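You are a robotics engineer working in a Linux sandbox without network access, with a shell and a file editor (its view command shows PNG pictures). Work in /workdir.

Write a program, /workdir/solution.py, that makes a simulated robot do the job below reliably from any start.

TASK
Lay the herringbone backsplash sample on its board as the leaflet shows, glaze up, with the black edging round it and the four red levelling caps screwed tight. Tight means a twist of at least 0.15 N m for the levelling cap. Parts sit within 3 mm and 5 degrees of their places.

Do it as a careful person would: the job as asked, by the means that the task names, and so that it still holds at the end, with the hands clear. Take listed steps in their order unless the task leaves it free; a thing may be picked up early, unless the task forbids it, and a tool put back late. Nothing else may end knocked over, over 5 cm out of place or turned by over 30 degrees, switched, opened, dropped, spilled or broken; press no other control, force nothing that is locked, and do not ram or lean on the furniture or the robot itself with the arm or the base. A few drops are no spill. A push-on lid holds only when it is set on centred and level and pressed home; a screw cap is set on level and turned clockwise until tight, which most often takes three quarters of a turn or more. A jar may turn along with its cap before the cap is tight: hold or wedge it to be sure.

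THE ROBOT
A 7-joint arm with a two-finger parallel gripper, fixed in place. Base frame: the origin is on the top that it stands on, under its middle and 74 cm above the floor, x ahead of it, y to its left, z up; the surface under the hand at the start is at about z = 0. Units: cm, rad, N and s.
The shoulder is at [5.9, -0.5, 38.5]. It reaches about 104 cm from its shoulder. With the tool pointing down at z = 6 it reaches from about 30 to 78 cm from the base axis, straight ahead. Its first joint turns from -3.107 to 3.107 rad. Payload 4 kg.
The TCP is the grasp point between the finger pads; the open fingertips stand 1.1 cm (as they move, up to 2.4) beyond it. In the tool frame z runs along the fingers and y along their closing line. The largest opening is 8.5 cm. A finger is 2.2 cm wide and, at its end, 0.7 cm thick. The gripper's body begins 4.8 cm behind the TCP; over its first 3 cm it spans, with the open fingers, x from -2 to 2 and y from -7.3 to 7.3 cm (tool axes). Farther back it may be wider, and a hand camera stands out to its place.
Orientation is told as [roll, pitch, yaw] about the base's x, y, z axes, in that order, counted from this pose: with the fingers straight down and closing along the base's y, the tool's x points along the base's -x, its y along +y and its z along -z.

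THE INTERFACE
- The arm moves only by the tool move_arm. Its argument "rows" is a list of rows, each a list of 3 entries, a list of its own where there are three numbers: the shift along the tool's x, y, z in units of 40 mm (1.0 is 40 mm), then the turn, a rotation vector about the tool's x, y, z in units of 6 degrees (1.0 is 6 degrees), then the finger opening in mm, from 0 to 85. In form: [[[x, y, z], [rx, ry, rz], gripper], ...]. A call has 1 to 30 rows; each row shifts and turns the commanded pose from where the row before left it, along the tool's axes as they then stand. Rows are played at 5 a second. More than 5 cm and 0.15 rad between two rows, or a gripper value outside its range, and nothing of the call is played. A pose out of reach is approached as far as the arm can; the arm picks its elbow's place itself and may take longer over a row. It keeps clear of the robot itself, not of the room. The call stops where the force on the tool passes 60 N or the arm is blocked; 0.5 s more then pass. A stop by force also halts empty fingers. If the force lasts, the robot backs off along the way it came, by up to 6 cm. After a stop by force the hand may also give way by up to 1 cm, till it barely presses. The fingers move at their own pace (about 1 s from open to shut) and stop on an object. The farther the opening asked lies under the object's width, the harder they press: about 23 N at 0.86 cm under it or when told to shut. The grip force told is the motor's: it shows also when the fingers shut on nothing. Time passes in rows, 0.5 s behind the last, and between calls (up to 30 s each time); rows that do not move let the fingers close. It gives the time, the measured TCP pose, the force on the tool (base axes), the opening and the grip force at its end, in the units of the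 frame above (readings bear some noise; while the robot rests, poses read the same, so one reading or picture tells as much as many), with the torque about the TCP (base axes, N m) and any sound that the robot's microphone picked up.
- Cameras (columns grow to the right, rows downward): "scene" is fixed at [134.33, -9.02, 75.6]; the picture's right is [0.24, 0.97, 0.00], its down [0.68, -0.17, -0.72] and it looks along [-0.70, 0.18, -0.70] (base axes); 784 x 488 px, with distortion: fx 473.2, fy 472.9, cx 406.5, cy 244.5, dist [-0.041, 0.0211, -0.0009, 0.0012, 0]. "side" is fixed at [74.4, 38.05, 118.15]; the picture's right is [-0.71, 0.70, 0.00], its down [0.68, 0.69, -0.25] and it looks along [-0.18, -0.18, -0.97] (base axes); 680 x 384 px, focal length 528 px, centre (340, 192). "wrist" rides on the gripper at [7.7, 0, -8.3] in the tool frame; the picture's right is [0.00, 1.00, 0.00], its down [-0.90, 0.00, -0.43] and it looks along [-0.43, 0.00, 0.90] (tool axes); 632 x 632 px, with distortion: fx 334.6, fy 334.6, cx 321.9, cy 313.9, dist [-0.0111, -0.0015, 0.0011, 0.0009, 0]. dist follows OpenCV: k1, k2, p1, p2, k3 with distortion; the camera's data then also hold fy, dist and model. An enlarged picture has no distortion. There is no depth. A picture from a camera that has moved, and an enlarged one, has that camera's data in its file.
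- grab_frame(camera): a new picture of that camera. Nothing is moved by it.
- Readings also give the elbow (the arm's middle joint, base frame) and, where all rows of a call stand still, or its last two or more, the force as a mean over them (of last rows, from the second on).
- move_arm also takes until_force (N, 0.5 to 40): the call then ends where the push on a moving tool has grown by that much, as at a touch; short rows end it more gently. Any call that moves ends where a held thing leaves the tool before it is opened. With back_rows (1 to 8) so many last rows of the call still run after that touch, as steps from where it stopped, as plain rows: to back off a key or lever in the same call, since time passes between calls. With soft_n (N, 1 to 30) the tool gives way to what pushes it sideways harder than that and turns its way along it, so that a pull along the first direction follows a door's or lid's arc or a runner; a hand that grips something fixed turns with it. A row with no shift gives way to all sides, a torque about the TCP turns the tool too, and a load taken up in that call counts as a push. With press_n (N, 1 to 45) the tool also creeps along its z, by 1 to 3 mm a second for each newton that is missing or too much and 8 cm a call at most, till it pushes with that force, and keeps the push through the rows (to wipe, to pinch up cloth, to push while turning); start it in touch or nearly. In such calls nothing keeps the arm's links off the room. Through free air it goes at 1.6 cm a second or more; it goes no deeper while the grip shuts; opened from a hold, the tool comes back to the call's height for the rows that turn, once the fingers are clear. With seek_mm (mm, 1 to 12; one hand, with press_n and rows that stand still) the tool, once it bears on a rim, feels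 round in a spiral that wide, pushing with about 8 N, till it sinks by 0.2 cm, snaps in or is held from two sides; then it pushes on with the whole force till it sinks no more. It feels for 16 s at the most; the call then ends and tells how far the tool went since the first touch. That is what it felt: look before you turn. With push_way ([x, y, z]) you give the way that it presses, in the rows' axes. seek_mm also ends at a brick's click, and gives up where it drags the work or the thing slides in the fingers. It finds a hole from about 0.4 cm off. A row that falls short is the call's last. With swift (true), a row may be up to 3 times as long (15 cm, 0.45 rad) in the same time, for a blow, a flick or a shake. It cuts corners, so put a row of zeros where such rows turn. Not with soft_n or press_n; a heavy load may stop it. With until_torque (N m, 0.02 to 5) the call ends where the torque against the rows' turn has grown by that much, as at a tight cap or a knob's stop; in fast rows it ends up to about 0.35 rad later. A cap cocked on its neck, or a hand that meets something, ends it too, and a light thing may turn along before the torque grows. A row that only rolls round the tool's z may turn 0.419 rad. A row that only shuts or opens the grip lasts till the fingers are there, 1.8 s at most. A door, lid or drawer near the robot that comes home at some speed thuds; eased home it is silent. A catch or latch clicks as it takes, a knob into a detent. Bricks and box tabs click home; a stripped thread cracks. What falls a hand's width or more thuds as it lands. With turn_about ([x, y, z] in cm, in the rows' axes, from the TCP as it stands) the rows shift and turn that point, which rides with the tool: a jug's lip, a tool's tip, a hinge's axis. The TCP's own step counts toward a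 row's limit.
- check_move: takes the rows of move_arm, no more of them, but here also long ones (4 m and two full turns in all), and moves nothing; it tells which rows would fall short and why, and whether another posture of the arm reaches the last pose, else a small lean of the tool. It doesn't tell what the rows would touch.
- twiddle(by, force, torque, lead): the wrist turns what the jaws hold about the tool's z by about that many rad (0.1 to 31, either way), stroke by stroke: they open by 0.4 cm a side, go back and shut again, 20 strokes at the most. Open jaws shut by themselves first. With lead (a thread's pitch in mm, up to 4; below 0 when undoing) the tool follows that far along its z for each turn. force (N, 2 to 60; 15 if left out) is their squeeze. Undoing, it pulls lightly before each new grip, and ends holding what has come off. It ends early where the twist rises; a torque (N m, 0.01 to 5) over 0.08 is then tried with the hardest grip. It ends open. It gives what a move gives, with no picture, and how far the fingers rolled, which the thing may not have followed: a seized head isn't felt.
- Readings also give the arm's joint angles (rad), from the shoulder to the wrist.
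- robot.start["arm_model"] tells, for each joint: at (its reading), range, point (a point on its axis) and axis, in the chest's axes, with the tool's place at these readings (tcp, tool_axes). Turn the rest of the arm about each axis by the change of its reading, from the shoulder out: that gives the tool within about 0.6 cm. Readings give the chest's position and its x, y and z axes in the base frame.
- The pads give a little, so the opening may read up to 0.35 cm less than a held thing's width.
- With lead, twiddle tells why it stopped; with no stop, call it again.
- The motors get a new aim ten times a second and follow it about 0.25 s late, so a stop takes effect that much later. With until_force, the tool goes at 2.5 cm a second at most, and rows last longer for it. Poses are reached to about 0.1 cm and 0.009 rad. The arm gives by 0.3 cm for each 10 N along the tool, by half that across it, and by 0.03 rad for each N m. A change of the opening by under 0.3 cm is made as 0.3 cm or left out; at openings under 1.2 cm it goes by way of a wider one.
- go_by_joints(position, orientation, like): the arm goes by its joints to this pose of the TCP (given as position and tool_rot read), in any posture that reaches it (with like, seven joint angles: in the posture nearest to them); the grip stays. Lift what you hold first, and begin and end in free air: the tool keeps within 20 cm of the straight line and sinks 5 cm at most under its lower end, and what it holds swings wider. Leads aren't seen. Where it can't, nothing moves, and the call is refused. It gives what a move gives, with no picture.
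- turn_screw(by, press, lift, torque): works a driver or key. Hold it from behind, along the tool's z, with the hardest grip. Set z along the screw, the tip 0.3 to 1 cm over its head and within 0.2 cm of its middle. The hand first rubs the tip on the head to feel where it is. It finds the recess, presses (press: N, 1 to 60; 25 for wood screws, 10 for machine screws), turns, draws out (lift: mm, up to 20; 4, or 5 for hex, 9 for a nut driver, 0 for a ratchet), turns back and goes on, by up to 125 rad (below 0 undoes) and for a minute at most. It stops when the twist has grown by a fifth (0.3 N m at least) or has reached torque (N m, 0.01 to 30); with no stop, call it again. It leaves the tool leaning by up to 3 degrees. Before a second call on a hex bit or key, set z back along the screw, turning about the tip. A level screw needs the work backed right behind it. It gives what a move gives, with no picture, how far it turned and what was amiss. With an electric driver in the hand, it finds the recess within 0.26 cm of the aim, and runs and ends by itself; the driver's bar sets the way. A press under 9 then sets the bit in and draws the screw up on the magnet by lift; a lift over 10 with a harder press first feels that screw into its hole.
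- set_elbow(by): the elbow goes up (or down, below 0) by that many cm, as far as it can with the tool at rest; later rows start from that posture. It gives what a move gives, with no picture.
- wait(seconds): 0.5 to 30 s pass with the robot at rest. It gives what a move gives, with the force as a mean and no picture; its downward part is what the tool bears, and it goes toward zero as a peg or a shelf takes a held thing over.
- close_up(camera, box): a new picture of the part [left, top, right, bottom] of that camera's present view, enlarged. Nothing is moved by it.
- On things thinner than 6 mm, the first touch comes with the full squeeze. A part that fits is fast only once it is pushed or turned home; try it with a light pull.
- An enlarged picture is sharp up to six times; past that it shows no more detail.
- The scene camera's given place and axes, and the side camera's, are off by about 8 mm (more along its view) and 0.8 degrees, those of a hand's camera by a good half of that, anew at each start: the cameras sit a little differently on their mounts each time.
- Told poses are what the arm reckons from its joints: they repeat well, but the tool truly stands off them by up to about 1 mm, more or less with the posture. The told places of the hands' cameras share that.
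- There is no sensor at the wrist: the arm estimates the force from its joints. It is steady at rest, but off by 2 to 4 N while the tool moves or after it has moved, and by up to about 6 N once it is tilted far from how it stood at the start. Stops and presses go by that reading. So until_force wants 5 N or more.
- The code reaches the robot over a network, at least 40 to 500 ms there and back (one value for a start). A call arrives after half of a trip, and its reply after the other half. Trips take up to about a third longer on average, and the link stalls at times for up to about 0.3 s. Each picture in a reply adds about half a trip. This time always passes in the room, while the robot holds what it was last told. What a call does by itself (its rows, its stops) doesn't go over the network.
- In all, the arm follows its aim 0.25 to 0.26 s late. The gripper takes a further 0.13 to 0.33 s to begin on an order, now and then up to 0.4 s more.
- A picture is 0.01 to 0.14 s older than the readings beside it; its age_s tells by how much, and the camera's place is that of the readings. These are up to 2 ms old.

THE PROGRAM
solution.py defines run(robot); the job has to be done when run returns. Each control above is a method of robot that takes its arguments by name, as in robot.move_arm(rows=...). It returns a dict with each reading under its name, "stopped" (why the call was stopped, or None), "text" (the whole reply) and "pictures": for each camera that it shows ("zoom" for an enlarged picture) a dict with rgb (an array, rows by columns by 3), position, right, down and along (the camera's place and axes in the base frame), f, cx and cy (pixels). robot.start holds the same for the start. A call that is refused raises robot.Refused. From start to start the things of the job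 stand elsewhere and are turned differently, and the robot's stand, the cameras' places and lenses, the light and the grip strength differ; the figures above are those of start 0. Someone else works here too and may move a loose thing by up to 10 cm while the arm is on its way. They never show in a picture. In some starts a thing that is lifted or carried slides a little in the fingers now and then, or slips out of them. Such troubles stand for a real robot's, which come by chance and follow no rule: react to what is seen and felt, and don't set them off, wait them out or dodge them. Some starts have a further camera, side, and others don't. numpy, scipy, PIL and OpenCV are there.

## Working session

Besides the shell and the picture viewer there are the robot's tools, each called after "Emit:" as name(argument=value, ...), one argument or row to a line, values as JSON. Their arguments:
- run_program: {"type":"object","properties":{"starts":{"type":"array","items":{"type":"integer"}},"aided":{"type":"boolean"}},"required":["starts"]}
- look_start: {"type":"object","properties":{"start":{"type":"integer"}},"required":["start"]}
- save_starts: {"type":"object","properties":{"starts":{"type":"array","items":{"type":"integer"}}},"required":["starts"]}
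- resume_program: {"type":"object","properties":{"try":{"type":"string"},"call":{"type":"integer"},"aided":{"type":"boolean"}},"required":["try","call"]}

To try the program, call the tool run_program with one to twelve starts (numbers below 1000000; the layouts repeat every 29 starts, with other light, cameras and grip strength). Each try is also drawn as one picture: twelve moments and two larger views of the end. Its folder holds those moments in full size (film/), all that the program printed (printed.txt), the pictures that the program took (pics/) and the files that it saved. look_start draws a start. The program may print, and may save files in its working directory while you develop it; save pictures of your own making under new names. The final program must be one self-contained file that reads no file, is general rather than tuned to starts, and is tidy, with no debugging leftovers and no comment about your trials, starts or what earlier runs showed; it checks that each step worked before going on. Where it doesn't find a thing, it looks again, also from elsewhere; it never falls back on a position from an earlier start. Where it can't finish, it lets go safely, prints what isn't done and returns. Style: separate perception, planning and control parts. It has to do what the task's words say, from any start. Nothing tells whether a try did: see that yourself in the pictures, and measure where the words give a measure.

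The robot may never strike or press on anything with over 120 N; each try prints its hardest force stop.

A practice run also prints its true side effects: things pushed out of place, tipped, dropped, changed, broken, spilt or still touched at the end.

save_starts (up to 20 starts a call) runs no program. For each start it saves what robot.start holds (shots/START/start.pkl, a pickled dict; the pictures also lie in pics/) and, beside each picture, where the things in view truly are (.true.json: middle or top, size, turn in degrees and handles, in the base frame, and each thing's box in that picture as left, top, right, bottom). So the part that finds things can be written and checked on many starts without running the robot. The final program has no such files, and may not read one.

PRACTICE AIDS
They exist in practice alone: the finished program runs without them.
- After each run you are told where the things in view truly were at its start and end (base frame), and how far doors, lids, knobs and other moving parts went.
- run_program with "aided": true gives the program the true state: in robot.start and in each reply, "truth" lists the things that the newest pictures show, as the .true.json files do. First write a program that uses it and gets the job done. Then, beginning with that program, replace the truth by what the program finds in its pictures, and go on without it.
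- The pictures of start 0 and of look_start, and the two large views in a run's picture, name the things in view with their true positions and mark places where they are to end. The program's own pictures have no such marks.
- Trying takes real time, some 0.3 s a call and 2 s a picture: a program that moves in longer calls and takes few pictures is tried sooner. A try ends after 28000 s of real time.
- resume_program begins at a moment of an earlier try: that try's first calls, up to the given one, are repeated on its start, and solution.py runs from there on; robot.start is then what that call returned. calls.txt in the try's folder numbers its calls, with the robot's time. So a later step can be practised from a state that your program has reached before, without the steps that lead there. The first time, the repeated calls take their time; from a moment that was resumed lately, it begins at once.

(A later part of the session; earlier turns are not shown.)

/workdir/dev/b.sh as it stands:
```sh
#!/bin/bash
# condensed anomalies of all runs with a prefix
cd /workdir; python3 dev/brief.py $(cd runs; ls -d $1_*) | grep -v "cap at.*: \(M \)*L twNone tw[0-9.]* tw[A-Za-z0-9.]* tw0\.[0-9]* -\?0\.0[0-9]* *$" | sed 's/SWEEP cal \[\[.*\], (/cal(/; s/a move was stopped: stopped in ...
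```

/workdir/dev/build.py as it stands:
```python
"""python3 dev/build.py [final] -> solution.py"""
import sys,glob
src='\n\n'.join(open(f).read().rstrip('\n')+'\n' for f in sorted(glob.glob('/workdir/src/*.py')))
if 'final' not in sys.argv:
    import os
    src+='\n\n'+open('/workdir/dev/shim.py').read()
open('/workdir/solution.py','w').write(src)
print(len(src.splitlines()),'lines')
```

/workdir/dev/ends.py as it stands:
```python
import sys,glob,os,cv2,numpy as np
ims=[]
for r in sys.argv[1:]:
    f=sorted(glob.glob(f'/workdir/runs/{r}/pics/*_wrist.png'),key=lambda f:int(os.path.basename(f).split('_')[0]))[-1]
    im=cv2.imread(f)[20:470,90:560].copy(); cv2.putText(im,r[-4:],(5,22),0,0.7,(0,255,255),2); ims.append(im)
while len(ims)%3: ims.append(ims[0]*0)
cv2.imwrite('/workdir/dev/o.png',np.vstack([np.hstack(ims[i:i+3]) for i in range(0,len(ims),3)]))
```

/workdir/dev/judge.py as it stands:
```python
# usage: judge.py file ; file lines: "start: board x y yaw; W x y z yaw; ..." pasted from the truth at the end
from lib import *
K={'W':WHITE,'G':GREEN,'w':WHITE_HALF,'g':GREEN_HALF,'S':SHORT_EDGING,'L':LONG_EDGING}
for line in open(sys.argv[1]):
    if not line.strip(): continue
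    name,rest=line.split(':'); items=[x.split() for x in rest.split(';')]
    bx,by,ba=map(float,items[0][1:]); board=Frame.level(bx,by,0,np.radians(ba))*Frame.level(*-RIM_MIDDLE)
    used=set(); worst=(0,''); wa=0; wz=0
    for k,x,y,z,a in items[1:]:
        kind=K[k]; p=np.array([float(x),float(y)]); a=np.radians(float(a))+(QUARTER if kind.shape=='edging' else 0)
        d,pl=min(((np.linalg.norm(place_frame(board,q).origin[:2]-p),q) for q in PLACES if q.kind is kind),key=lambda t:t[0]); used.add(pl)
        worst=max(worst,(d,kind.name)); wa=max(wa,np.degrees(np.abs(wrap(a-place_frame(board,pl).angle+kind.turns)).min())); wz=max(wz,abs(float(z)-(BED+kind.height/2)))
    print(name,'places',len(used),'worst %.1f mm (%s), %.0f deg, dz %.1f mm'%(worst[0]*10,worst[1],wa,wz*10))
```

```bash
cd /workdir; ls -ld --time-style=full-iso runs/068_*/film.png | awk '{print $7,$9}'; ls dev/extra.py 2>/dev/null; python3 dev/build.py final; awk 'length>120{print FILENAME": "FNR": "length}' solution.py; python3 -m pyflakes solution.py 2>&1 | head; python3 -c "import ast;ast.parse(open('solution.py').read());print('ok')"; grep -n -i -E "open\(|pickle|truth|debug|trial|TODO|start [0-9]|earlier run" solution.py; grep -n "print(" solution.py; diff final_059.py solution.py | head -150
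```

```text
00:00:00.000000000 runs/068_start3073/film.png
00:00:00.000000000 runs/068_start3077/film.png
00:00:00.000000000 runs/068_start3100/film.png
00:00:00.000000000 runs/068_start3101/film.png
00:00:00.000000000 runs/068_start3102/film.png
00:00:00.000000000 runs/068_start3103/film.png
00:00:00.000000000 runs/068_start3104/film.png
00:00:00.000000000 runs/068_start3105/film.png
00:00:00.000000000 runs/068_start3106/film.png
00:00:00.000000000 runs/068_start3107/film.png
2446 lines
python3.13: No module named pyflakes
ok
2443:        print(f"Stopped: {trouble}")
2446:        print(f"Not done: {place}")
21c21
< # The kit, the leaflet's steps and the hand's measures
---
> # The kit, the leaflet's steps and the robot's measures
125a126,129
> # The robot's foot: a raised plate that bears the arm's column and a post.
> PLATE_MIDDLE, PLATE_SIZE, PLATE_TOP = (0.0, 4.35), (24.0, 34.7), 10.2
> COLUMN_RADIUS, POST, POST_RADIUS = 7.5, (-6.0, 17.0), 2.0
> 
616c620
<     """Whether a bar shows at the frame that is darker than its sides, is not brown, and ends where it should.
---
>     """Whether an unbroken bar shows at the frame that is darker than its sides, not brown, and ends where it should.
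625c629
<     along = np.linspace(0.8 - half, half - 0.8, 16)
---
>     along = np.arange(0.8 - half, half - 0.6, 0.5)
632a637,638
>     if np.any((contrast < 0.25) & (core > np.nanmedian(core) + 0.4)):  # the table shows through
>         return False
738c744,745
<         return any(looks_same(view, Part(kind, frame), other) for other in known)
---
>         seen = Part(kind, frame)
>         return any(looks_same(view, seen, other) or runs_along(seen, other) for other in known)
783a791,797
> def runs_along(one, other):
>     """Whether an edging lies on the line of another, seen from above, so that it may be just a stretch of that."""
>     along, across, _ = other.frame.local(one.frame.origin)
>     return (one.kind.shape == other.kind.shape == "edging" and abs(along) < other.kind.length / 2
>             and abs(across) < 1.0 and abs(np.sin(one.frame.angle - other.frame.angle)) < 0.1)
> 
> 
1022a1037,1055
> def bare_table(plan, beside):
>     """The plain areas of a plan that adjoin the parts and have the shade of what lies beside these."""
>     if (beside & plan.seen).sum() < 200:
>         return np.zeros_like(beside)
>     off = plan.shades - np.median(plan.shades[beside & plan.seen], axis=0)
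>     rough = cv2.morphologyEx(off.astype(np.float32), cv2.MORPH_GRADIENT, np.ones((3, 3))).max(axis=2)
>     plain = (plan.seen & (rough < 0.12) & (np.abs(off[..., 1:]).max(axis=2) < 0.1)
>              & (off[..., 0] > -0.45) & (off[..., 0] < 0.25))
>     plain = cv2.morphologyEx(plain.astype(np.uint8), cv2.MORPH_OPEN, np.ones((3, 3)))
>     count, labels = cv2.connectedComponents(plain, connectivity=4)
>     touching = np.bincount(labels[beside], minlength=count) > 40
>     return touching[labels] & (labels > 0)
> 
> 
> def convex_area(mask):
>     mask = mask.astype(np.uint8)
>     return cv2.fillConvexPoly(np.zeros_like(mask), cv2.convexHull(cv2.findNonZero(mask)), 1)
> 
> 
1024c1057,1059
<     """Where the table top was seen bare or under a part, and where other things stand on it."""
---
>     """Where the table top was seen bare or under a part, and where tall things may stand on it."""
>     LOW = 5.0  # a spot counts as free of tall things if the table shows through the air this high above it
>     OWN_RADIUS = 27.0  # round the robot's middle, for its foot and the shadow of that
1030,1043c1065,1073
<         beside, top = (gaps > 1.0) & (gaps < 2.5), gaps < 1.0
<         for plan in plans:
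<             if (beside & plan.seen).sum() < 200:
<                 continue
<             off = plan.shades - np.median(plan.shades[beside & plan.seen], axis=0)
<             rough = cv2.morphologyEx(off.astype(np.float32), cv2.MORPH_GRADIENT, np.ones((3, 3))).max(axis=2)
<             plain = (plan.seen & (rough < 0.12) & (np.abs(off[..., 1:]).max(axis=2) < 0.1)
<                      & (off[..., 0] > -0.45) & (off[..., 0] < 0.25))
<             plain = cv2.morphologyEx(plain.astype(np.uint8), cv2.MORPH_OPEN, np.ones((3, 3)))
<             count, labels = cv2.connectedComponents(plain, connectivity=4)
<             touching = np.bincount(labels[beside], minlength=count) > 40
<             top |= touching[labels] & (labels > 0)
<         top = cv2.morphologyEx(top.astype(np.uint8), cv2.MORPH_CLOSE, self.plan.disc(3))
<         whole = cv2.fillConvexPoly(np.zeros_like(top), cv2.convexHull(cv2.findNonZero(top)), 1)
---
>         under, beside = gaps < 1.0, (gaps > 1.0) & (gaps < 2.5)
>         bare = [bare_table(plan, beside) for plan in plans]
>         votes = np.sum(bare, axis=0) + 2 * under
>         top = cv2.morphologyEx((votes > 0).astype(np.uint8), cv2.MORPH_CLOSE, self.plan.disc(3))
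>         clutter = cv2.erode(convex_area(top), self.plan.disc(6)) * (1 - top)
>         for view, plan, shown in zip(views, plans, bare):
>             eye = view.camera.origin
>             behind = eye + (points - eye) * eye[2] / (eye[2] - self.LOW)
>             clutter *= ~self._read(shown | (under & plan.seen), behind)
1045,1046c1075,1077
<         clutter = cv2.morphologyEx((whole - top) * (stand > 6), cv2.MORPH_OPEN, self.plan.disc(2.5))
<         self.inset = cv2.distanceTransform(top, cv2.DIST_L2, 3) / self.plan.scale
---
>         clutter *= (stand > 6) & (np.linalg.norm(points, axis=-1) > self.OWN_RADIUS)
>         clutter = cv2.morphologyEx(clutter, cv2.MORPH_OPEN, self.plan.disc(4.5))
>         self.inset = cv2.distanceTransform(top * convex_area(votes > 1), cv2.DIST_L2, 3) / self.plan.scale
1068c1099,1100
< LEAST_CLEARANCE = 0.9  # where there is no other way; patches that may be mere marks on the table count as this
---
> LEAST_CLEARANCE = 0.9  # where there is no other way
> GRIP_CLEARANCES = (1.17, 1.13, 1.08, LEAST_CLEARANCE)  # asked for in turn at the spot where a part is taken
1069a1102
> CLUTTER_WEIGHT = 0.05  # clearance lost for each cm too near to a patch on the table, which may be a mere shadow
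1163a1197,1203
>     def foot_distance(self, points):
>         """The distance from the parts of the robot that stand still."""
>         plate = rectangle_distance(Frame.level(*PLATE_MIDDLE), *PLATE_SIZE, points)
>         return np.minimum.reduce([prism_distance(plate, points[..., 2] - PLATE_TOP),
>                                   np.linalg.norm(points[..., :2] - self.shoulder[:2], axis=-1) - COLUMN_RADIUS,
>                                   np.linalg.norm(points[..., :2] - POST, axis=-1) - POST_RADIUS])
> 
1293,1297c1333,1337
< def edging_righting_holds(edging):
<     """(cost, hold) for gripping a rolled edging askew, so that the hand has room to roll it back."""
<     skew = SKEW * np.sign(edging.roll)
<     for (heading, sign), offset in itertools.product(((0, 1), (np.pi, -1)), (0, -1.5, 1.5, -3, 3)):
<         yield abs(offset), hand_pose((offset, 0, 0.78), heading, 0, sign * skew).nudged(
---
> def skew_holds(edging, sides):
>     """(cost, hold) for gripping an edging askew: to have room to roll it back, or to lean off a thing beside it."""
>     offsets = (0, -1.5, 1.5, -3, 3, -0.3 * edging.kind.length, 0.3 * edging.kind.length)
>     for side, (heading, sign), offset in itertools.product(sides, ((0, 1), (np.pi, -1)), offsets):
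>         yield abs(offset), hand_pose((offset, 0, 0.78), heading, 0, sign * side * SKEW).nudged(
1306c1346,1350
<     return [*edging_righting_holds(part), *((cost + 50, hold) for cost, hold in usual)] if part.roll else usual
---
>     if part.roll:
>         return [*skew_holds(part, [np.sign(part.roll)]), *((cost + 50, hold) for cost, hold in usual)]
>     if part.kind.shape == "edging" and not part.astray:
>         return usual + [(cost + 70, hold) for cost, hold in skew_holds(part, (-1, 1))]
>     return usual
1395,1396c1439,1440
<     def __init__(self, linkage, scene):
<         self.linkage, self.scene = linkage, scene
---
>     def __init__(self, linkage, scene, grip_clearance=LEAST_CLEARANCE):
>         self.linkage, self.scene, self.grip_clearance = linkage, scene, grip_clearance
1411c1455
<                 np.linalg.norm(centres[..., :2] - self.linkage.shoulder[:2], axis=-1) - 7.5 - balls[:, 3]]
---
>                 self.linkage.foot_distance(centres) - balls[:, 3]]
1414c1458,1459
<             gaps.append(np.maximum(clutter - balls[:, 3] + CLEARANCE, LEAST_CLEARANCE + 0.01))
---
>             spare = clutter - balls[:, 3] - 1.0
>             gaps.append(CLEARANCE + np.maximum(spare, CLUTTER_WEIGHT * spare))
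1417c1462
<     def strain(self, poses, opening, lift=6.0):
---
>     def strain(self, poses, opening, lift=6.0, least=LEAST_CLEARANCE):
1423c1468
<         return np.where(gap >= LEAST_CLEARANCE, cost, np.inf)
---
>         return np.where(gap >= least, cost, np.inf)
1447c1492
```

```bash
cd /workdir; bash dev/b.sh 068_start3106 900 2>/dev/null | head -0; python3 dev/brief.py 068_start3106 | grep -E "#116|#296" | cut -c1-1200; grep -n -E "new |moved|gone|SHIFT" runs/068_start3077/log.txt | head; cd dev; python3 ends.py $(cd ../runs; ls -d 068_*)
```

```text
#116 t241 white tile at (10.8, 0.0): S !#123[the fingers did not come down on the tile] {new white tile(94.86 -7.83 -0.00)} S L SLIP#152 !#152[a move was stopped: stopped in row 14: the held thing left the tool; t] PUTBACK !#153[a move was stopped: stopped in row 14: the held thing left the tool; t] TRACE#153 stray (49.59 24.04 2.95|34.4 lean0.224) [3.0s] L 0.000 
#296 t590 green half tile at (-10.8, 8.1): L SLIP#306 !#306[a move was stopped: stopped in row 20: the held thing left the tool; t] PUTBACK !#307[a move was stopped: stopped in row 20: the held thing left the tool; t] TRACE#307 stray (49.59 12.17 2.51|29.6 lean0.035) [2.9s] L -0.00 
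206:     moved (75.10 3.49 0.00|40.3) white tile(75.86 3.45 -0.00|40.4)
261:     moved (76.15 1.04 0.00|134.3) white tile(76.46 0.96 -0.00|134.6)
315:     new white half tile(50.79 45.27 0.00|18.9) 1.00
322:     moved (27.71 48.53 -0.00|47.2) short edging(28.19 48.16 -0.00|47.2)
583:     moved (73.34 -20.68 0.00|43.0) green tile(74.08 -20.85 -0.00|38.1)
1013: = next_move  -> SHIFT levelling cap(15.93 20.92 -0.00|0.0) hold<0.31 0.00 3.40 h0.00 p-0.25 r0.00> o4.0 -> (17.93 24.92 0.00|0.0) c66.8 
1019: = next_move  -> SHIFT levelling cap(15.93 20.95 -0.00|0.0) hold<0.31 0.00 3.40 h0.00 p-0.25 r0.00> o4.0 -> (17.93 24.95 0.00|0.0) c66.8 
1020: > carry  SHIFT levelling cap(15.93 20.95 -0.00|0.0) hold<0.31 0.00 3.40 h0.00 p-0.25 r0.00> o4.0 -> (17.93 24.95 0.00|0.0) c66.8
1021:  > pick  SHIFT levelling cap(15.93 20.95 -0.00|0.0) hold<0.31 0.00 3.40 h0.00 p-0.25 r0.00> o4.0 -> (17.93 24.95 0.00|0.0) c66.8
1026:  > hover  SHIFT levelling cap(15.93 20.95 -0.00|0.0) hold<0.31 0.00 3.40 h0.00 p-0.25 r0.00> o4.0 -> (17.93 24.95 0.00|0.0) c66.8
```

View /workdir/dev/o.png

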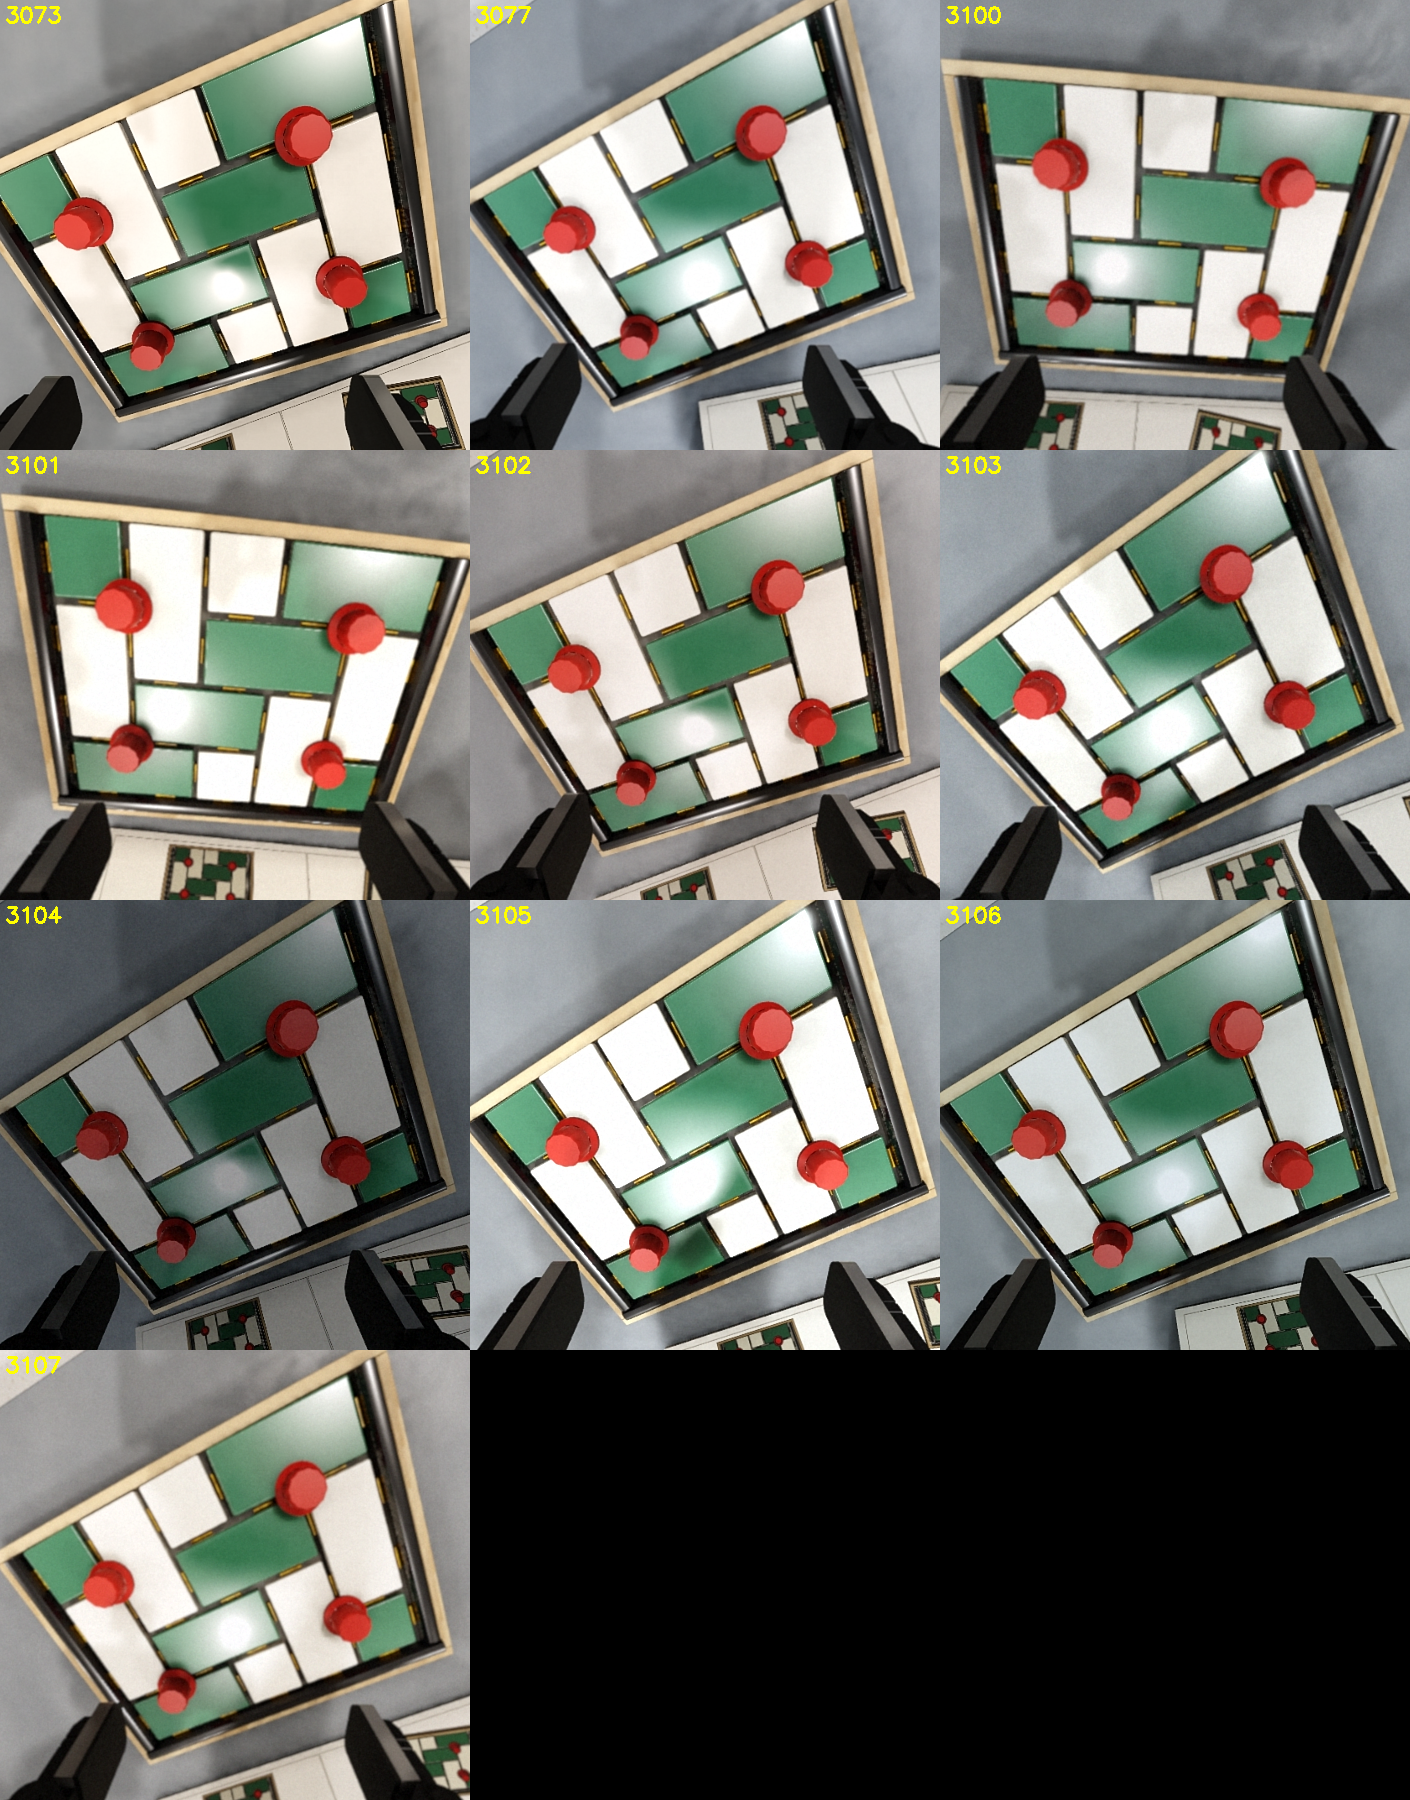

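```bash
cd /workdir; cp solution.py final_069.py
```

```text
(no output)
```

Emit:
run_program(
  starts=[3108,3109,3110],
)

```text
start 3108: the program ran to its end; ended at 1251 s after 495 calls; force stops 0; side effects: none; picture: runs/069_start3108/film.png
truly, at the start (base frame, cm): tile sample board middle [46.7, 25.5, 2.1], turned 135.0 degrees; white half tile middle [34.5, 42.5, 0.5], turned 141.0 degrees; white tile middle [74.2, 17.5, 0.5], turned -69.0 degrees; white tile middle [88.4, 0.8, 0.5], turned -10.0 degrees; white tile middle [68.3, 10.8, 0.5], turned 139.0 degrees; white tile middle [73.2, -3.0, 0.5], turned -14.0 degrees; white half tile middle [57.0, 39.1, 0.5], turned 144.0 degrees; green tile middle [61.6, 6.5, 0.5], turned 128.0 degrees; green half tile middle [24.3, 39.6, 0.5], turned -154.0 degrees; green tile middle [53.8, -17.1, 0.5], turned -5.0 degrees; green tile middle [56.3, 0.4, 0.5], turned 137.0 degrees; green half tile middle [6.2, 36.1, 0.5], turned -138.0 degrees; green tile middle [68.5, -11.9, 0.5], turned 139.0 degrees; short black edging middle [22.6, 50.2, 0.8], turned 137.0 degrees; short black edging middle [20.1, 56.1, 0.8], turned 136.0 degrees; long black edging middle [6.8, 56.8, 0.8], turned 142.0 degrees
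truly, at the end (base frame, cm): tile sample board middle [46.7, 25.5, 2.1], turned 135.0 degrees; white half tile middle [41.7, 20.4, 2.1], turned 135.0 degrees; white tile middle [47.5, 18.6, 2.1], turned 45.0 degrees; white tile middle [39.8, 33.9, 2.1], turned 45.0 degrees; white tile middle [47.4, 33.9, 2.1], turned -135.0 degrees; white tile middle [55.0, 18.5, 2.1], turned 45.0 degrees; white half tile middle [53.1, 31.9, 2.1], turned 134.0 degrees; green tile middle [35.9, 26.2, 2.1], turned 136.0 degrees; green half tile middle [45.4, 39.6, 2.1], turned -136.0 degrees; green tile middle [58.9, 26.3, 2.1], turned -45.0 degrees; green tile middle [43.5, 26.2, 2.1], turned 135.0 degrees; green half tile middle [49.3, 12.8, 2.1], turned -135.0 degrees; green tile middle [51.3, 26.2, 2.1], turned 135.0 degrees; short black edging middle [57.4, 15.7, 2.4], turned 135.0 degrees; short black edging middle [37.1, 36.2, 2.4], turned 135.0 degrees; long black edging middle [39.0, 17.9, 2.4], turned 45.0 degrees

start 3109: the program ran to its end; ended at 1343 s after 493 calls; force stops 0; side effects: none; picture: runs/069_start3109/film.png
truly, at the start (base frame, cm): tile sample board middle [46.8, 24.6, 2.1], turned 141.0 degrees; white half tile middle [50.9, 46.5, 0.5], turned -42.0 degrees; white tile middle [78.4, 14.4, 0.5], turned -97.0 degrees; white tile middle [86.3, 2.6, 0.5], turned 95.0 degrees; white tile middle [67.1, 10.9, 0.5], turned 137.0 degrees; white tile middle [69.4, -2.4, 0.5], turned 45.0 degrees; white half tile middle [32.2, 48.3, 0.5], turned 137.0 degrees; green tile middle [61.1, 3.4, 0.5], turned 144.0 degrees; green half tile middle [24.8, 44.4, 0.5], turned 179.0 degrees; green tile middle [78.4, -13.0, 0.5], turned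 72.0 degrees; green tile middle [54.4, -6.0, 0.5], turned 30.0 degrees; green half tile middle [10.5, 35.7, 0.5], turned -83.0 degrees; green tile middle [53.8, -21.9, 0.5], turned -31.0 degrees; short black edging middle [21.9, 50.3, 0.8], turned 134.0 degrees; short black edging middle [19.4, 54.6, 0.8], turned 137.0 degrees; long black edging middle [17.6, 58.2, 0.8], turned 134.0 degrees
truly, at the end (base frame, cm): tile sample board middle [46.8, 24.7, 2.1], turned 140.0 degrees; white half tile middle [52.6, 31.6, 2.1], turned -40.0 degrees; white tile middle [48.1, 17.8, 2.1], turned -129.0 degrees; white tile middle [39.1, 32.3, 2.1], turned 50.0 degrees; white tile middle [46.7, 33.0, 2.1], turned -129.0 degrees; white tile middle [55.7, 18.5, 2.1], turned 50.0 degrees; white half tile middle [42.2, 19.1, 2.1], turned 141.0 degrees; green tile middle [51.2, 25.7, 2.1], turned 141.0 degrees; green half tile middle [50.6, 12.3, 2.1], turned 141.0 degrees; green tile middle [36.0, 24.3, 2.1], turned -39.0 degrees; green tile middle [43.7, 25.0, 2.1], turned -40.0 degrees; green half tile middle [44.3, 38.5, 2.1], turned -129.0 degrees; green tile middle [58.8, 26.5, 2.1], turned -39.0 degrees; short black edging middle [58.3, 16.0, 2.4], turned 140.0 degrees; short black edging middle [36.1, 34.5, 2.4], turned 140.0 degrees; long black edging middle [39.9, 16.3, 2.4], turned 50.0 degrees

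start 3110: the program ran to its end; ended at 1266 s after 499 calls; force stops 0; side effects: none; picture: runs/069_start3110/film.png
truly, at the start (base frame, cm): tile sample board middle [53.8, 18.4, 2.1], turned 135.0 degrees; white half tile middle [46.9, 48.1, 0.5], turned 52.0 degrees; white tile middle [96.6, -9.6, 0.5], turned 58.0 degrees; white tile middle [80.4, 11.9, 0.5], turned -19.0 degrees; white tile middle [88.4, -0.8, 0.5], turned 157.0 degrees; white tile middle [80.8, -23.0, 0.5], turned 53.0 degrees; white half tile middle [39.3, 34.9, 0.5], turned 14.0 degrees; green tile middle [69.6, 0.7, 0.5], turned 124.0 degrees; green half tile middle [18.2, 29.1, 0.5], turned 170.0 degrees; green tile middle [73.0, -15.9, 0.5], turned -61.0 degrees; green tile middle [64.5, -6.5, 0.5], turned 128.0 degrees; green half tile middle [30.7, 25.2, 0.5], turned 150.0 degrees; green tile middle [68.3, -25.4, 0.5], turned 148.0 degrees; short black edging middle [20.2, 40.2, 0.8], turned 131.0 degrees; short black edging middle [11.5, 51.8, 0.8], turned -46.0 degrees; long black edging middle [21.2, 50.0, 0.8], turned 134.0 degrees
truly, at the end (base frame, cm): tile sample board middle [53.8, 18.4, 2.1], turned 135.0 degrees; white half tile middle [60.2, 24.9, 2.1], turned 45.0 degrees; white tile middle [54.4, 11.4, 2.1], turned 45.0 degrees; white tile middle [62.2, 11.4, 2.1], turned 45.0 degrees; white tile middle [54.4, 26.8, 2.1], turned -135.0 degrees; white tile middle [46.8, 26.7, 2.1], turned 45.0 degrees; white half tile middle [48.7, 13.4, 2.1], turned 45.0 degrees; green tile middle [50.7, 19.0, 2.1], turned 136.0 degrees; green half tile middle [56.4, 5.7, 2.1], turned -133.0 degrees; green tile middle [43.0, 19.1, 2.1], turned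 -45.0 degrees; green tile middle [58.3, 19.1, 2.1], turned 136.0 degrees; green half tile middle [52.6, 32.4, 2.1], turned 135.0 degrees; green tile middle [65.9, 19.2, 2.1], turned 135.0 degrees; short black edging middle [64.6, 8.8, 2.4], turned 135.0 degrees; short black edging middle [44.1, 29.1, 2.4], turned -45.0 degrees; long black edging middle [46.2, 10.7, 2.4], turned 45.0 degrees
```

```bash
cd /workdir; wc -c runs/069_*/printed.txt
```

```text
0 runs/069_start3108/printed.txt
0 runs/069_start3109/printed.txt
0 runs/069_start3110/printed.txt
0 total
```

```bash
cd /workdir/dev; cat > end69.txt <<'E'
3100: b 50.1 2.8 89; w 59.2 2.6 2.1 89; W 51.3 13.5 2.1 178; W 50.8 -8.0 2.1 179; W 45.6 -2.5 2.1 180; W 56.5 8.1 2.1 179; w 42.9 2.9 2.1 89; G 43.1 11.1 2.1 -91; g 59.4 13.4 2.1 88; G 59.0 -5.5 2.1 -91; G 48.4 5.5 2.1 -91; g 42.7 -7.9 2.1 87; G 53.7 0.0 2.1 -91; S 50.4 -11.7 2.4 89; S 51.0 17.3 2.4 -91; L 39.3 3.0 2.4 -1
3101: b 48.6 6.4 92; w 57.7 6.7 2.1 -87; W 44.4 0.8 2.1 2; W 54.8 12.0 2.1 -178; W 49.2 17.1 2.1 -178; W 50.0 -4.4 2.1 -178; w 41.5 6.1 2.1 93; G 52.4 3.8 2.1 -87; g 41.8 -4.7 2.1 -178; G 57.9 -1.4 2.1 -88; G 41.2 14.1 2.1 -87; g 57.3 17.5 2.1 -87; G 46.8 9.0 2.1 -88; S 48.9 20.9 2.4 92; S 49.9 -8.1 2.4 92; L 37.8 5.9 2.4 2
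3102: b 55.9 22.4 132; w 50.6 17.6 2.1 133; W 56.9 30.7 2.1 -138; W 49.3 31.0 2.1 42; W 63.8 15.1 2.1 -138; W 56.2 15.4 2.1 -138; w 62.6 28.5 2.1 132; G 68.0 22.5 2.1 -48; g 57.9 9.6 2.1 -47; G 45.1 23.6 2.1 133; G 52.8 23.2 2.1 -48; g 55.3 36.5 2.1 133; G 60.4 22.9 2.1 -47; S 66.2 12.2 2.4 133; S 46.7 33.6 2.4 132; L 47.9 15.1 2.4 42
3103: b 53.0 16.9 139; w 59.0 23.7 2.1 -41; W 53.1 25.2 2.1 50; W 45.4 24.7 2.1 49; W 61.8 10.5 2.1 -131; W 54.1 9.9 2.1 -132; w 48.3 11.5 2.1 -41; G 65.0 18.4 2.1 139; g 50.8 30.8 2.1 -41; G 42.1 16.8 2.1 139; G 49.8 17.3 2.1 140; g 56.5 4.4 2.1 139; G 57.4 17.9 2.1 139; S 64.4 7.9 2.4 139; S 42.6 26.9 2.4 139; L 45.9 8.7 2.4 -131
3104: b 55.8 21.4 139; w 51.1 16.0 2.1 137; W 48.3 29.2 2.1 -132; W 56.9 14.5 2.1 49; W 64.6 15.0 2.1 -132; W 55.9 29.7 2.1 -130; w 61.8 28.2 2.1 139; G 67.9 22.9 2.1 139; g 53.6 35.3 2.1 138; G 45.0 21.4 2.1 139; G 52.6 21.9 2.1 -41; g 59.3 8.9 2.1 49; G 60.2 22.4 2.1 -41; S 67.2 12.5 2.4 139; S 45.5 31.5 2.4 139; L 48.6 13.3 2.4 49
3105: b 50.1 -20.5 96; w 42.9 -21.3 2.1 -174; W 55.9 -14.5 2.1 -174; W 49.9 -9.6 2.1 -174; W 52.1 -31.1 2.1 -174; W 46.2 -26.3 2.1 -174; w 59.1 -19.5 2.1 6; G 42.1 -13.2 2.1 96; g 57.9 -8.8 2.1 7; G 54.0 -22.8 2.1 97; G 59.9 -27.6 2.1 97; g 44.0 -32.0 2.1 95; G 48.1 -18.0 2.1 -84; S 52.3 -34.8 2.4 96; S 49.3 -6.1 2.4 96; L 39.3 -21.6 2.4 -174
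3106: b 53.8 18.5 135; w 60.2 24.8 2.1 -45; W 54.5 26.7 2.1 -135; W 54.4 11.5 2.1 45; W 62.1 11.5 2.1 -136; W 46.9 26.8 2.1 -135; w 48.7 13.4 2.1 134; G 58.3 19.1 2.1 135; g 56.3 5.8 2.1 135; G 43.0 19.1 2.1 134; G 65.9 19.1 2.1 135; g 52.6 32.5 2.1 -45; G 50.7 19.1 2.1 135; S 44.1 29.2 2.4 135; S 64.5 8.7 2.4 135; L 46.2 10.8 2.4 45
3107: b 53.8 18.5 135; w 60.2 24.9 2.1 -135; W 54.4 26.7 2.1 -135; W 54.5 11.5 2.1 45; W 62.1 11.6 2.1 -135; W 46.9 26.8 2.1 -135; w 48.7 13.4 2.1 -46; G 50.6 19.2 2.1 135; g 52.5 32.6 2.1 46; G 43.0 19.1 2.1 -45; G 58.3 19.2 2.1 135; g 56.3 5.9 2.1 -135; G 65.9 19.1 2.1 -46; S 64.6 8.8 2.4 135; S 44.0 29.2 2.4 135; L 46.1 10.8 2.4 45
3108: b 46.7 25.5 135; w 41.7 20.4 2.1 135; W 47.5 18.6 2.1 45; W 39.8 33.9 2.1 45; W 47.4 33.9 2.1 -135; W 55.0 18.5 2.1 45; w 53.1 31.9 2.1 134; G 35.9 26.2 2.1 136; g 45.4 39.6 2.1 -136; G 58.9 26.3 2.1 -45; G 43.5 26.2 2.1 135; g 49.3 12.8 2.1 -135; G 51.3 26.2 2.1 135; S 57.4 15.7 2.4 135; S 37.1 36.2 2.4 135; L 39.0 17.9 2.4 45
3109: b 46.8 24.7 140; w 52.6 31.6 2.1 -40; W 48.1 17.8 2.1 -129; W 39.1 32.3 2.1 50; W 46.7 33.0 2.1 -129; W 55.7 18.5 2.1 50; w 42.2 19.1 2.1 141; G 51.2 25.7 2.1 141; g 50.6 12.3 2.1 141; G 36.0 24.3 2.1 -39; G 43.7 25.0 2.1 -40; g 44.3 38.5 2.1 -129; G 58.8 26.5 2.1 -39; S 58.3 16.0 2.4 140; S 36.1 34.5 2.4 140; L 39.9 16.3 2.4 50
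3110: b 53.8 18.4 135; w 60.2 24.9 2.1 45; W 54.4 11.4 2.1 45; W 62.2 11.4 2.1 45; W 54.4 26.8 2.1 -135; W 46.8 26.7 2.1 45; w 48.7 13.4 2.1 45; G 50.7 19.0 2.1 136; g 56.4 5.7 2.1 -133; G 43.0 19.1 2.1 -45; G 58.3 19.1 2.1 136; g 52.6 32.4 2.1 135; G 65.9 19.2 2.1 135; S 64.6 8.8 2.4 135; S 44.1 29.1 2.4 -45; L 46.2 10.7 2.4 45
E
python3 judge.py end69.txt; cmp ../solution.py ../final_069.py && echo same
```

```text
3100 places 15 worst 1.8 mm (short edging), 2 deg, dz 0.5 mm
3101 places 15 worst 1.5 mm (green tile), 1 deg, dz 0.5 mm
3102 places 15 worst 1.1 mm (white tile), 1 deg, dz 0.5 mm
3103 places 15 worst 1.1 mm (white tile), 1 deg, dz 0.5 mm
3104 places 15 worst 1.4 mm (short edging), 2 deg, dz 0.5 mm
3105 places 15 worst 1.2 mm (green half tile), 1 deg, dz 0.5 mm
3106 places 15 worst 1.1 mm (white tile), 1 deg, dz 0.5 mm
3107 places 15 worst 1.3 mm (white tile), 1 deg, dz 0.5 mm
3108 places 15 worst 1.5 mm (green tile), 1 deg, dz 0.5 mm
3109 places 15 worst 1.3 mm (long edging), 1 deg, dz 0.5 mm
3110 places 15 worst 1.3 mm (green tile), 2 deg, dz 0.5 mm
same
```

Emit:
run_program(
  starts=[3111,3112,3113],
)

```text
start 3111: the program ran to its end; ended at 1235 s after 473 calls; force stops 0; side effects: none; picture: runs/070_start3111/film.png
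truly, at the start (base frame, cm): tile sample board middle [45.8, -11.6, 2.1], turned 45.0 degrees; white half tile middle [90.9, 18.8, 0.5], turned -135.0 degrees; white tile middle [40.2, -40.2, 0.5], turned 55.0 degrees; white tile middle [7.8, -46.7, 0.5], turned 166.0 degrees; white tile middle [32.5, -35.1, 0.5], turned 24.0 degrees; white tile middle [27.3, -46.7, 0.5], turned 147.0 degrees; white half tile middle [64.5, 0.8, 0.5], turned 48.0 degrees; green tile middle [28.3, -27.1, 0.5], turned 47.0 degrees; green half tile middle [56.5, 8.1, 0.5], turned 33.0 degrees; green tile middle [13.9, -35.4, 0.5], turned -117.0 degrees; green tile middle [20.9, -18.5, 0.5], turned 115.0 degrees; green half tile middle [71.2, -10.9, 0.5], turned -171.0 degrees; green tile middle [2.9, -26.2, 0.5], turned -5.0 degrees; short black edging middle [76.4, 10.0, 0.8], turned 46.0 degrees; short black edging middle [76.7, 14.3, 0.8], turned 45.0 degrees; long black edging middle [75.5, 21.9, 0.8], turned 42.0 degrees
truly, at the end (base frame, cm): tile sample board middle [45.8, -11.6, 2.1], turned 45.0 degrees; white half tile middle [40.8, -6.5, 2.1], turned 135.0 degrees; white tile middle [54.2, -4.7, 2.1], turned 135.0 degrees; white tile middle [54.1, -12.3, 2.1], turned 134.0 degrees; white tile middle [38.9, -12.3, 2.1], turned -46.0 degrees; white tile middle [38.8, -19.8, 2.1], turned 135.0 degrees; white half tile middle [52.2, -18.0, 2.1], turned 44.0 degrees; green tile middle [46.5, -16.1, 2.1], turned -135.0 degrees; green half tile middle [33.1, -14.1, 2.1], turned -45.0 degrees; green tile middle [46.4, -23.7, 2.1], turned 45.0 degrees; green tile middle [46.5, -8.4, 2.1], turned -135.0 degrees; green half tile middle [59.8, -10.4, 2.1], turned 135.0 degrees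; green tile middle [46.5, -0.7, 2.1], turned 45.0 degrees; short black edging middle [36.1, -22.3, 2.4], turned 44.0 degrees; short black edging middle [56.6, -1.9, 2.4], turned 45.0 degrees; long black edging middle [38.2, -3.9, 2.4], turned 135.0 degrees

start 3112: the program ran to its end; ended at 1358 s after 501 calls; force stops 0; side effects: none; picture: runs/070_start3112/film.png
truly, at the start (base frame, cm): tile sample board middle [52.9, 16.4, 2.1], turned 133.0 degrees; white half tile middle [43.8, 47.8, 0.5], turned -54.0 degrees; white tile middle [80.3, 14.4, 0.5], turned 128.0 degrees; white tile middle [90.1, 1.7, 0.5], turned 138.0 degrees; white tile middle [79.0, 1.6, 0.5], turned -48.0 degrees; white tile middle [89.7, -11.2, 0.5], turned -27.0 degrees; white half tile middle [52.6, 42.7, 0.5], turned 153.0 degrees; green tile middle [66.9, 27.0, 0.5], turned 133.0 degrees; green half tile middle [30.6, 35.7, 0.5], turned 46.0 degrees; green tile middle [65.7, -22.9, 0.5], turned -41.0 degrees; green tile middle [67.5, -4.0, 0.5], turned 142.0 degrees; green half tile middle [34.3, 28.1, 0.5], turned 140.0 degrees; green tile middle [76.4, -14.5, 0.5], turned 46.0 degrees; short black edging middle [28.2, 45.5, 0.8], turned 151.0 degrees; short black edging middle [19.7, 56.9, 0.8], turned -42.0 degrees; long black edging middle [23.5, 50.7, 0.8], turned 135.0 degrees
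truly, at the end (base frame, cm): tile sample board middle [52.9, 16.5, 2.1], turned 133.0 degrees; white half tile middle [59.6, 22.7, 2.1], turned -47.0 degrees; white tile middle [53.9, 24.7, 2.1], turned -137.0 degrees; white tile middle [53.3, 9.5, 2.1], turned -137.0 degrees; white tile middle [61.0, 9.2, 2.1], turned 42.0 degrees; white tile middle [46.3, 25.0, 2.1], turned 43.0 degrees; white half tile middle [47.7, 11.7, 2.1], turned 133.0 degrees; green tile middle [42.2, 17.5, 2.1], turned 133.0 degrees; green half tile middle [52.2, 30.6, 2.1], turned 43.0 degrees; green tile middle [65.0, 16.7, 2.1], turned -47.0 degrees; green tile middle [57.4, 17.0, 2.1], turned 133.0 degrees; green half tile middle [55.0, 3.7, 2.1], turned 133.0 degrees; green tile middle [49.8, 17.3, 2.1], turned -48.0 degrees; short black edging middle [63.2, 6.3, 2.4], turned 133.0 degrees; short black edging middle [43.7, 27.6, 2.4], turned -47.0 degrees; long black edging middle [45.0, 9.1, 2.4], turned 43.0 degrees

start 3113: the program ran to its end; ended at 1367 s after 536 calls; force stops 0; side effects: none; picture: runs/070_start3113/film.png
truly, at the start (base frame, cm): tile sample board middle [56.7, 19.9, 2.1], turned 135.0 degrees; white half tile middle [51.0, 46.7, 0.5], turned 124.0 degrees; white tile middle [87.0, 12.0, 0.5], turned 133.0 degrees; white tile middle [97.5, 0.3, 0.5], turned -33.0 degrees; white tile middle [79.2, 8.3, 0.5], turned 132.0 degrees; white tile middle [87.3, -2.0, 0.5], turned 129.0 degrees; white half tile middle [35.2, 39.5, 0.5], turned 46.0 degrees; green tile middle [74.6, -1.2, 0.5], turned 125.0 degrees; green half tile middle [41.7, 35.3, 0.5], turned 139.0 degrees; green tile middle [86.6, -12.8, 0.5], turned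 125.0 degrees; green tile middle [67.4, -7.6, 0.5], turned -44.0 degrees; green half tile middle [28.4, 22.0, 0.5], turned -72.0 degrees; green tile middle [74.0, -21.2, 0.5], turned 16.0 degrees; short black edging middle [33.0, 47.6, 0.8], turned 135.0 degrees; short black edging middle [35.5, 55.3, 0.8], turned 137.0 degrees; long black edging middle [22.2, 53.4, 0.8], turned 146.0 degrees
truly, at the end (base frame, cm): tile sample board middle [56.7, 19.9, 2.1], turned 135.0 degrees; white half tile middle [51.7, 14.9, 2.1], turned 136.0 degrees; white tile middle [57.4, 13.0, 2.1], turned -135.0 degrees; white tile middle [49.7, 28.3, 2.1], turned 45.0 degrees; white tile middle [65.1, 13.0, 2.1], turned -135.0 degrees; white tile middle [57.4, 28.2, 2.1], turned -135.0 degrees; white half tile middle [63.1, 26.3, 2.1], turned 45.0 degrees; green tile middle [68.8, 20.6, 2.1], turned 135.0 degrees; green half tile middle [55.5, 34.0, 2.1], turned 135.0 degrees; green tile middle [45.9, 20.6, 2.1], turned 135.0 degrees; green tile middle [53.5, 20.6, 2.1], turned -45.0 degrees; green half tile middle [59.3, 7.2, 2.1], turned -136.0 degrees; green tile middle [61.3, 20.6, 2.1], turned -45.0 degrees; short black edging middle [67.5, 10.2, 2.4], turned 135.0 degrees; short black edging middle [47.1, 30.6, 2.4], turned 135.0 degrees; long black edging middle [49.1, 12.3, 2.4], turned 45.0 degrees
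```

```bash
cd /workdir; wc -c runs/070_*/printed.txt; cd dev; python3 ends.py $(cd ../runs; ls -d 069_* 070_*)
```

```text
0 runs/070_start3111/printed.txt
0 runs/070_start3112/printed.txt
0 runs/070_start3113/printed.txt
0 total
```

View /workdir/dev/o.png

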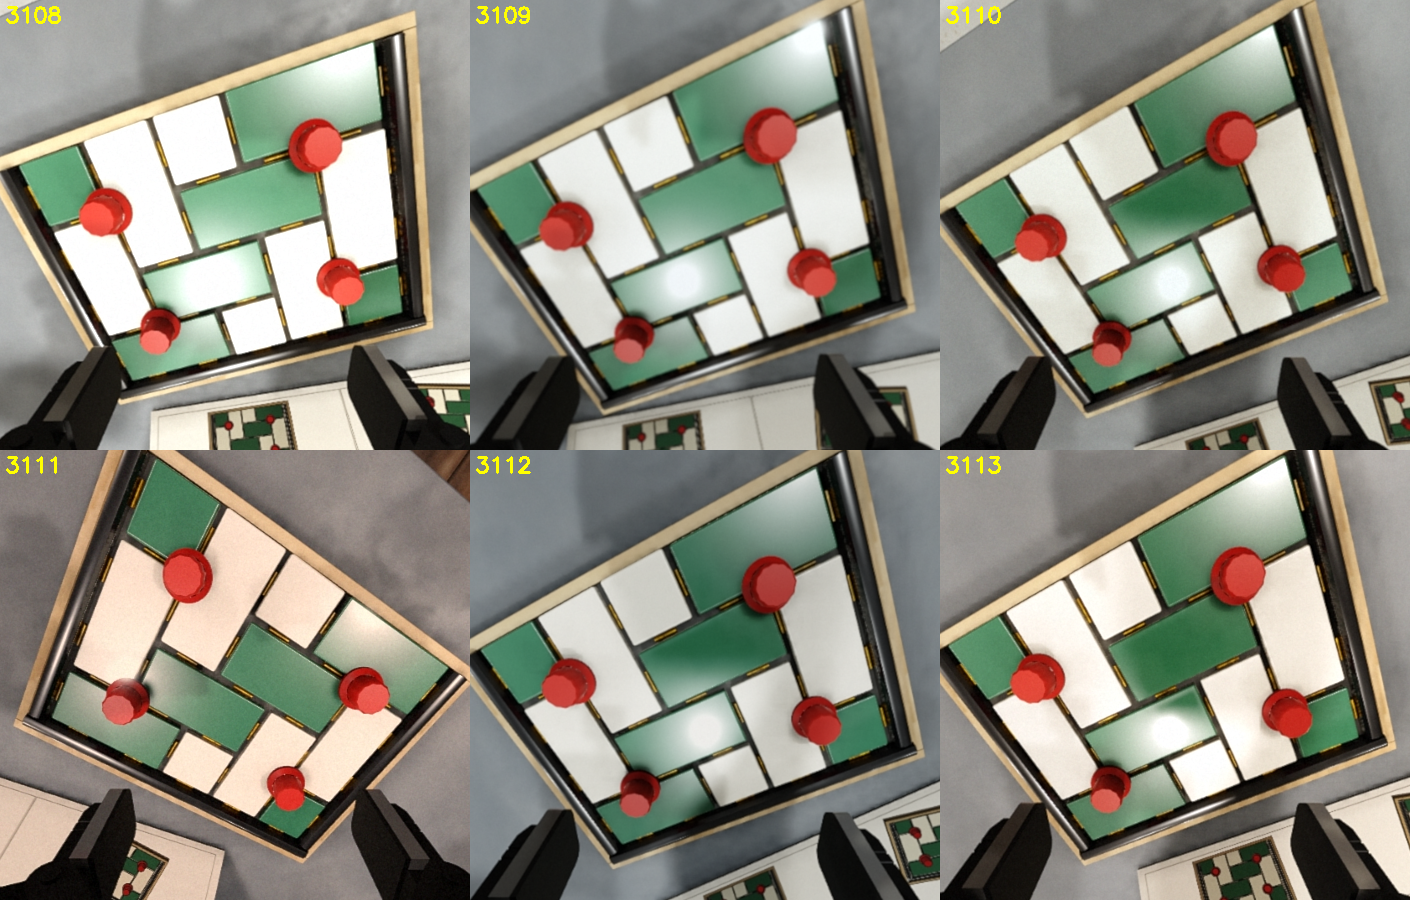

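```bash
cd /workdir/dev; cat > end70.txt <<'E'
3111: b 45.8 -11.6 45; w 40.8 -6.5 2.1 135; W 54.2 -4.7 2.1 135; W 54.1 -12.3 2.1 134; W 38.9 -12.3 2.1 -46; W 38.8 -19.8 2.1 135; w 52.2 -18.0 2.1 44; G 46.5 -16.1 2.1 -135; g 33.1 -14.1 2.1 -45; G 46.4 -23.7 2.1 45; G 46.5 -8.4 2.1 -135; g 59.8 -10.4 2.1 135; G 46.5 -0.7 2.1 45; S 36.1 -22.3 2.4 44; S 56.6 -1.9 2.4 45; L 38.2 -3.9 2.4 135
3112: b 52.9 16.5 133; w 59.6 22.7 2.1 -47; W 53.9 24.7 2.1 -137; W 53.3 9.5 2.1 -137; W 61.0 9.2 2.1 42; W 46.3 25.0 2.1 43; w 47.7 11.7 2.1 133; G 42.2 17.5 2.1 133; g 52.2 30.6 2.1 43; G 65.0 16.7 2.1 -47; G 57.4 17.0 2.1 133; g 55.0 3.7 2.1 133; G 49.8 17.3 2.1 -48; S 63.2 6.3 2.4 133; S 43.7 27.6 2.4 -47; L 45.0 9.1 2.4 43
3113: b 56.7 19.9 135; w 51.7 14.9 2.1 136; W 57.4 13.0 2.1 -135; W 49.7 28.3 2.1 45; W 65.1 13.0 2.1 -135; W 57.4 28.2 2.1 -135; w 63.1 26.3 2.1 45; G 68.8 20.6 2.1 135; g 55.5 34.0 2.1 135; G 45.9 20.6 2.1 135; G 53.5 20.6 2.1 -45; g 59.3 7.2 2.1 -136; G 61.3 20.6 2.1 -45; S 67.5 10.2 2.4 135; S 47.1 30.6 2.4 135; L 49.1 12.3 2.4 45
E
python3 judge.py end70.txt; cd ..; cmp solution.py runs/070_start3113/solution.py && echo "final file = the one that ran"; head -n $(wc -l < solution.py) runs/068_start3107/solution.py | cmp - solution.py && echo "068 = same code + logging"; grep -n -A14 "def screw_tight" solution.py; for r in runs/069_* runs/070_*; do echo $r $(grep -c -i "left the tool" $r/calls.txt); done; head -3 runs/070_start3113/calls.txt | cut -c1-200
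```

```text
3111 places 15 worst 1.2 mm (green tile), 1 deg, dz 0.5 mm
3112 places 15 worst 1.6 mm (short edging), 1 deg, dz 0.5 mm
3113 places 15 worst 1.1 mm (green tile), 1 deg, dz 0.5 mm
final file = the one that ran
068 = same code + logging
1929:    def screw_tight(self):
1930-        """Runs the cap down, gives it a last firm turn, and tells whether it then stands the proof twist."""
1931-        firm = tight = False
1932-        for _ in range(9):
1933-            turned = self.twist(4 * np.pi, PROOF_TWIST)
1934-            if turned is None:
1935-                continue
1936-            tight = firm and turned < 1.5
1937-            if tight:
1938-                break
1939-            self.twist(0.8, FINAL_TWIST)
1940-            firm = True
1941-        self.unwind()
1942-        return tight
1943-
runs/069_start3108 0
runs/069_start3109 0
runs/069_start3110 0
runs/070_start3111 0
runs/070_start3112 0
runs/070_start3113 0
1 1.3 s move_arm
2 9.2 s go_by_joints
3 9.2 s grab_frame
```

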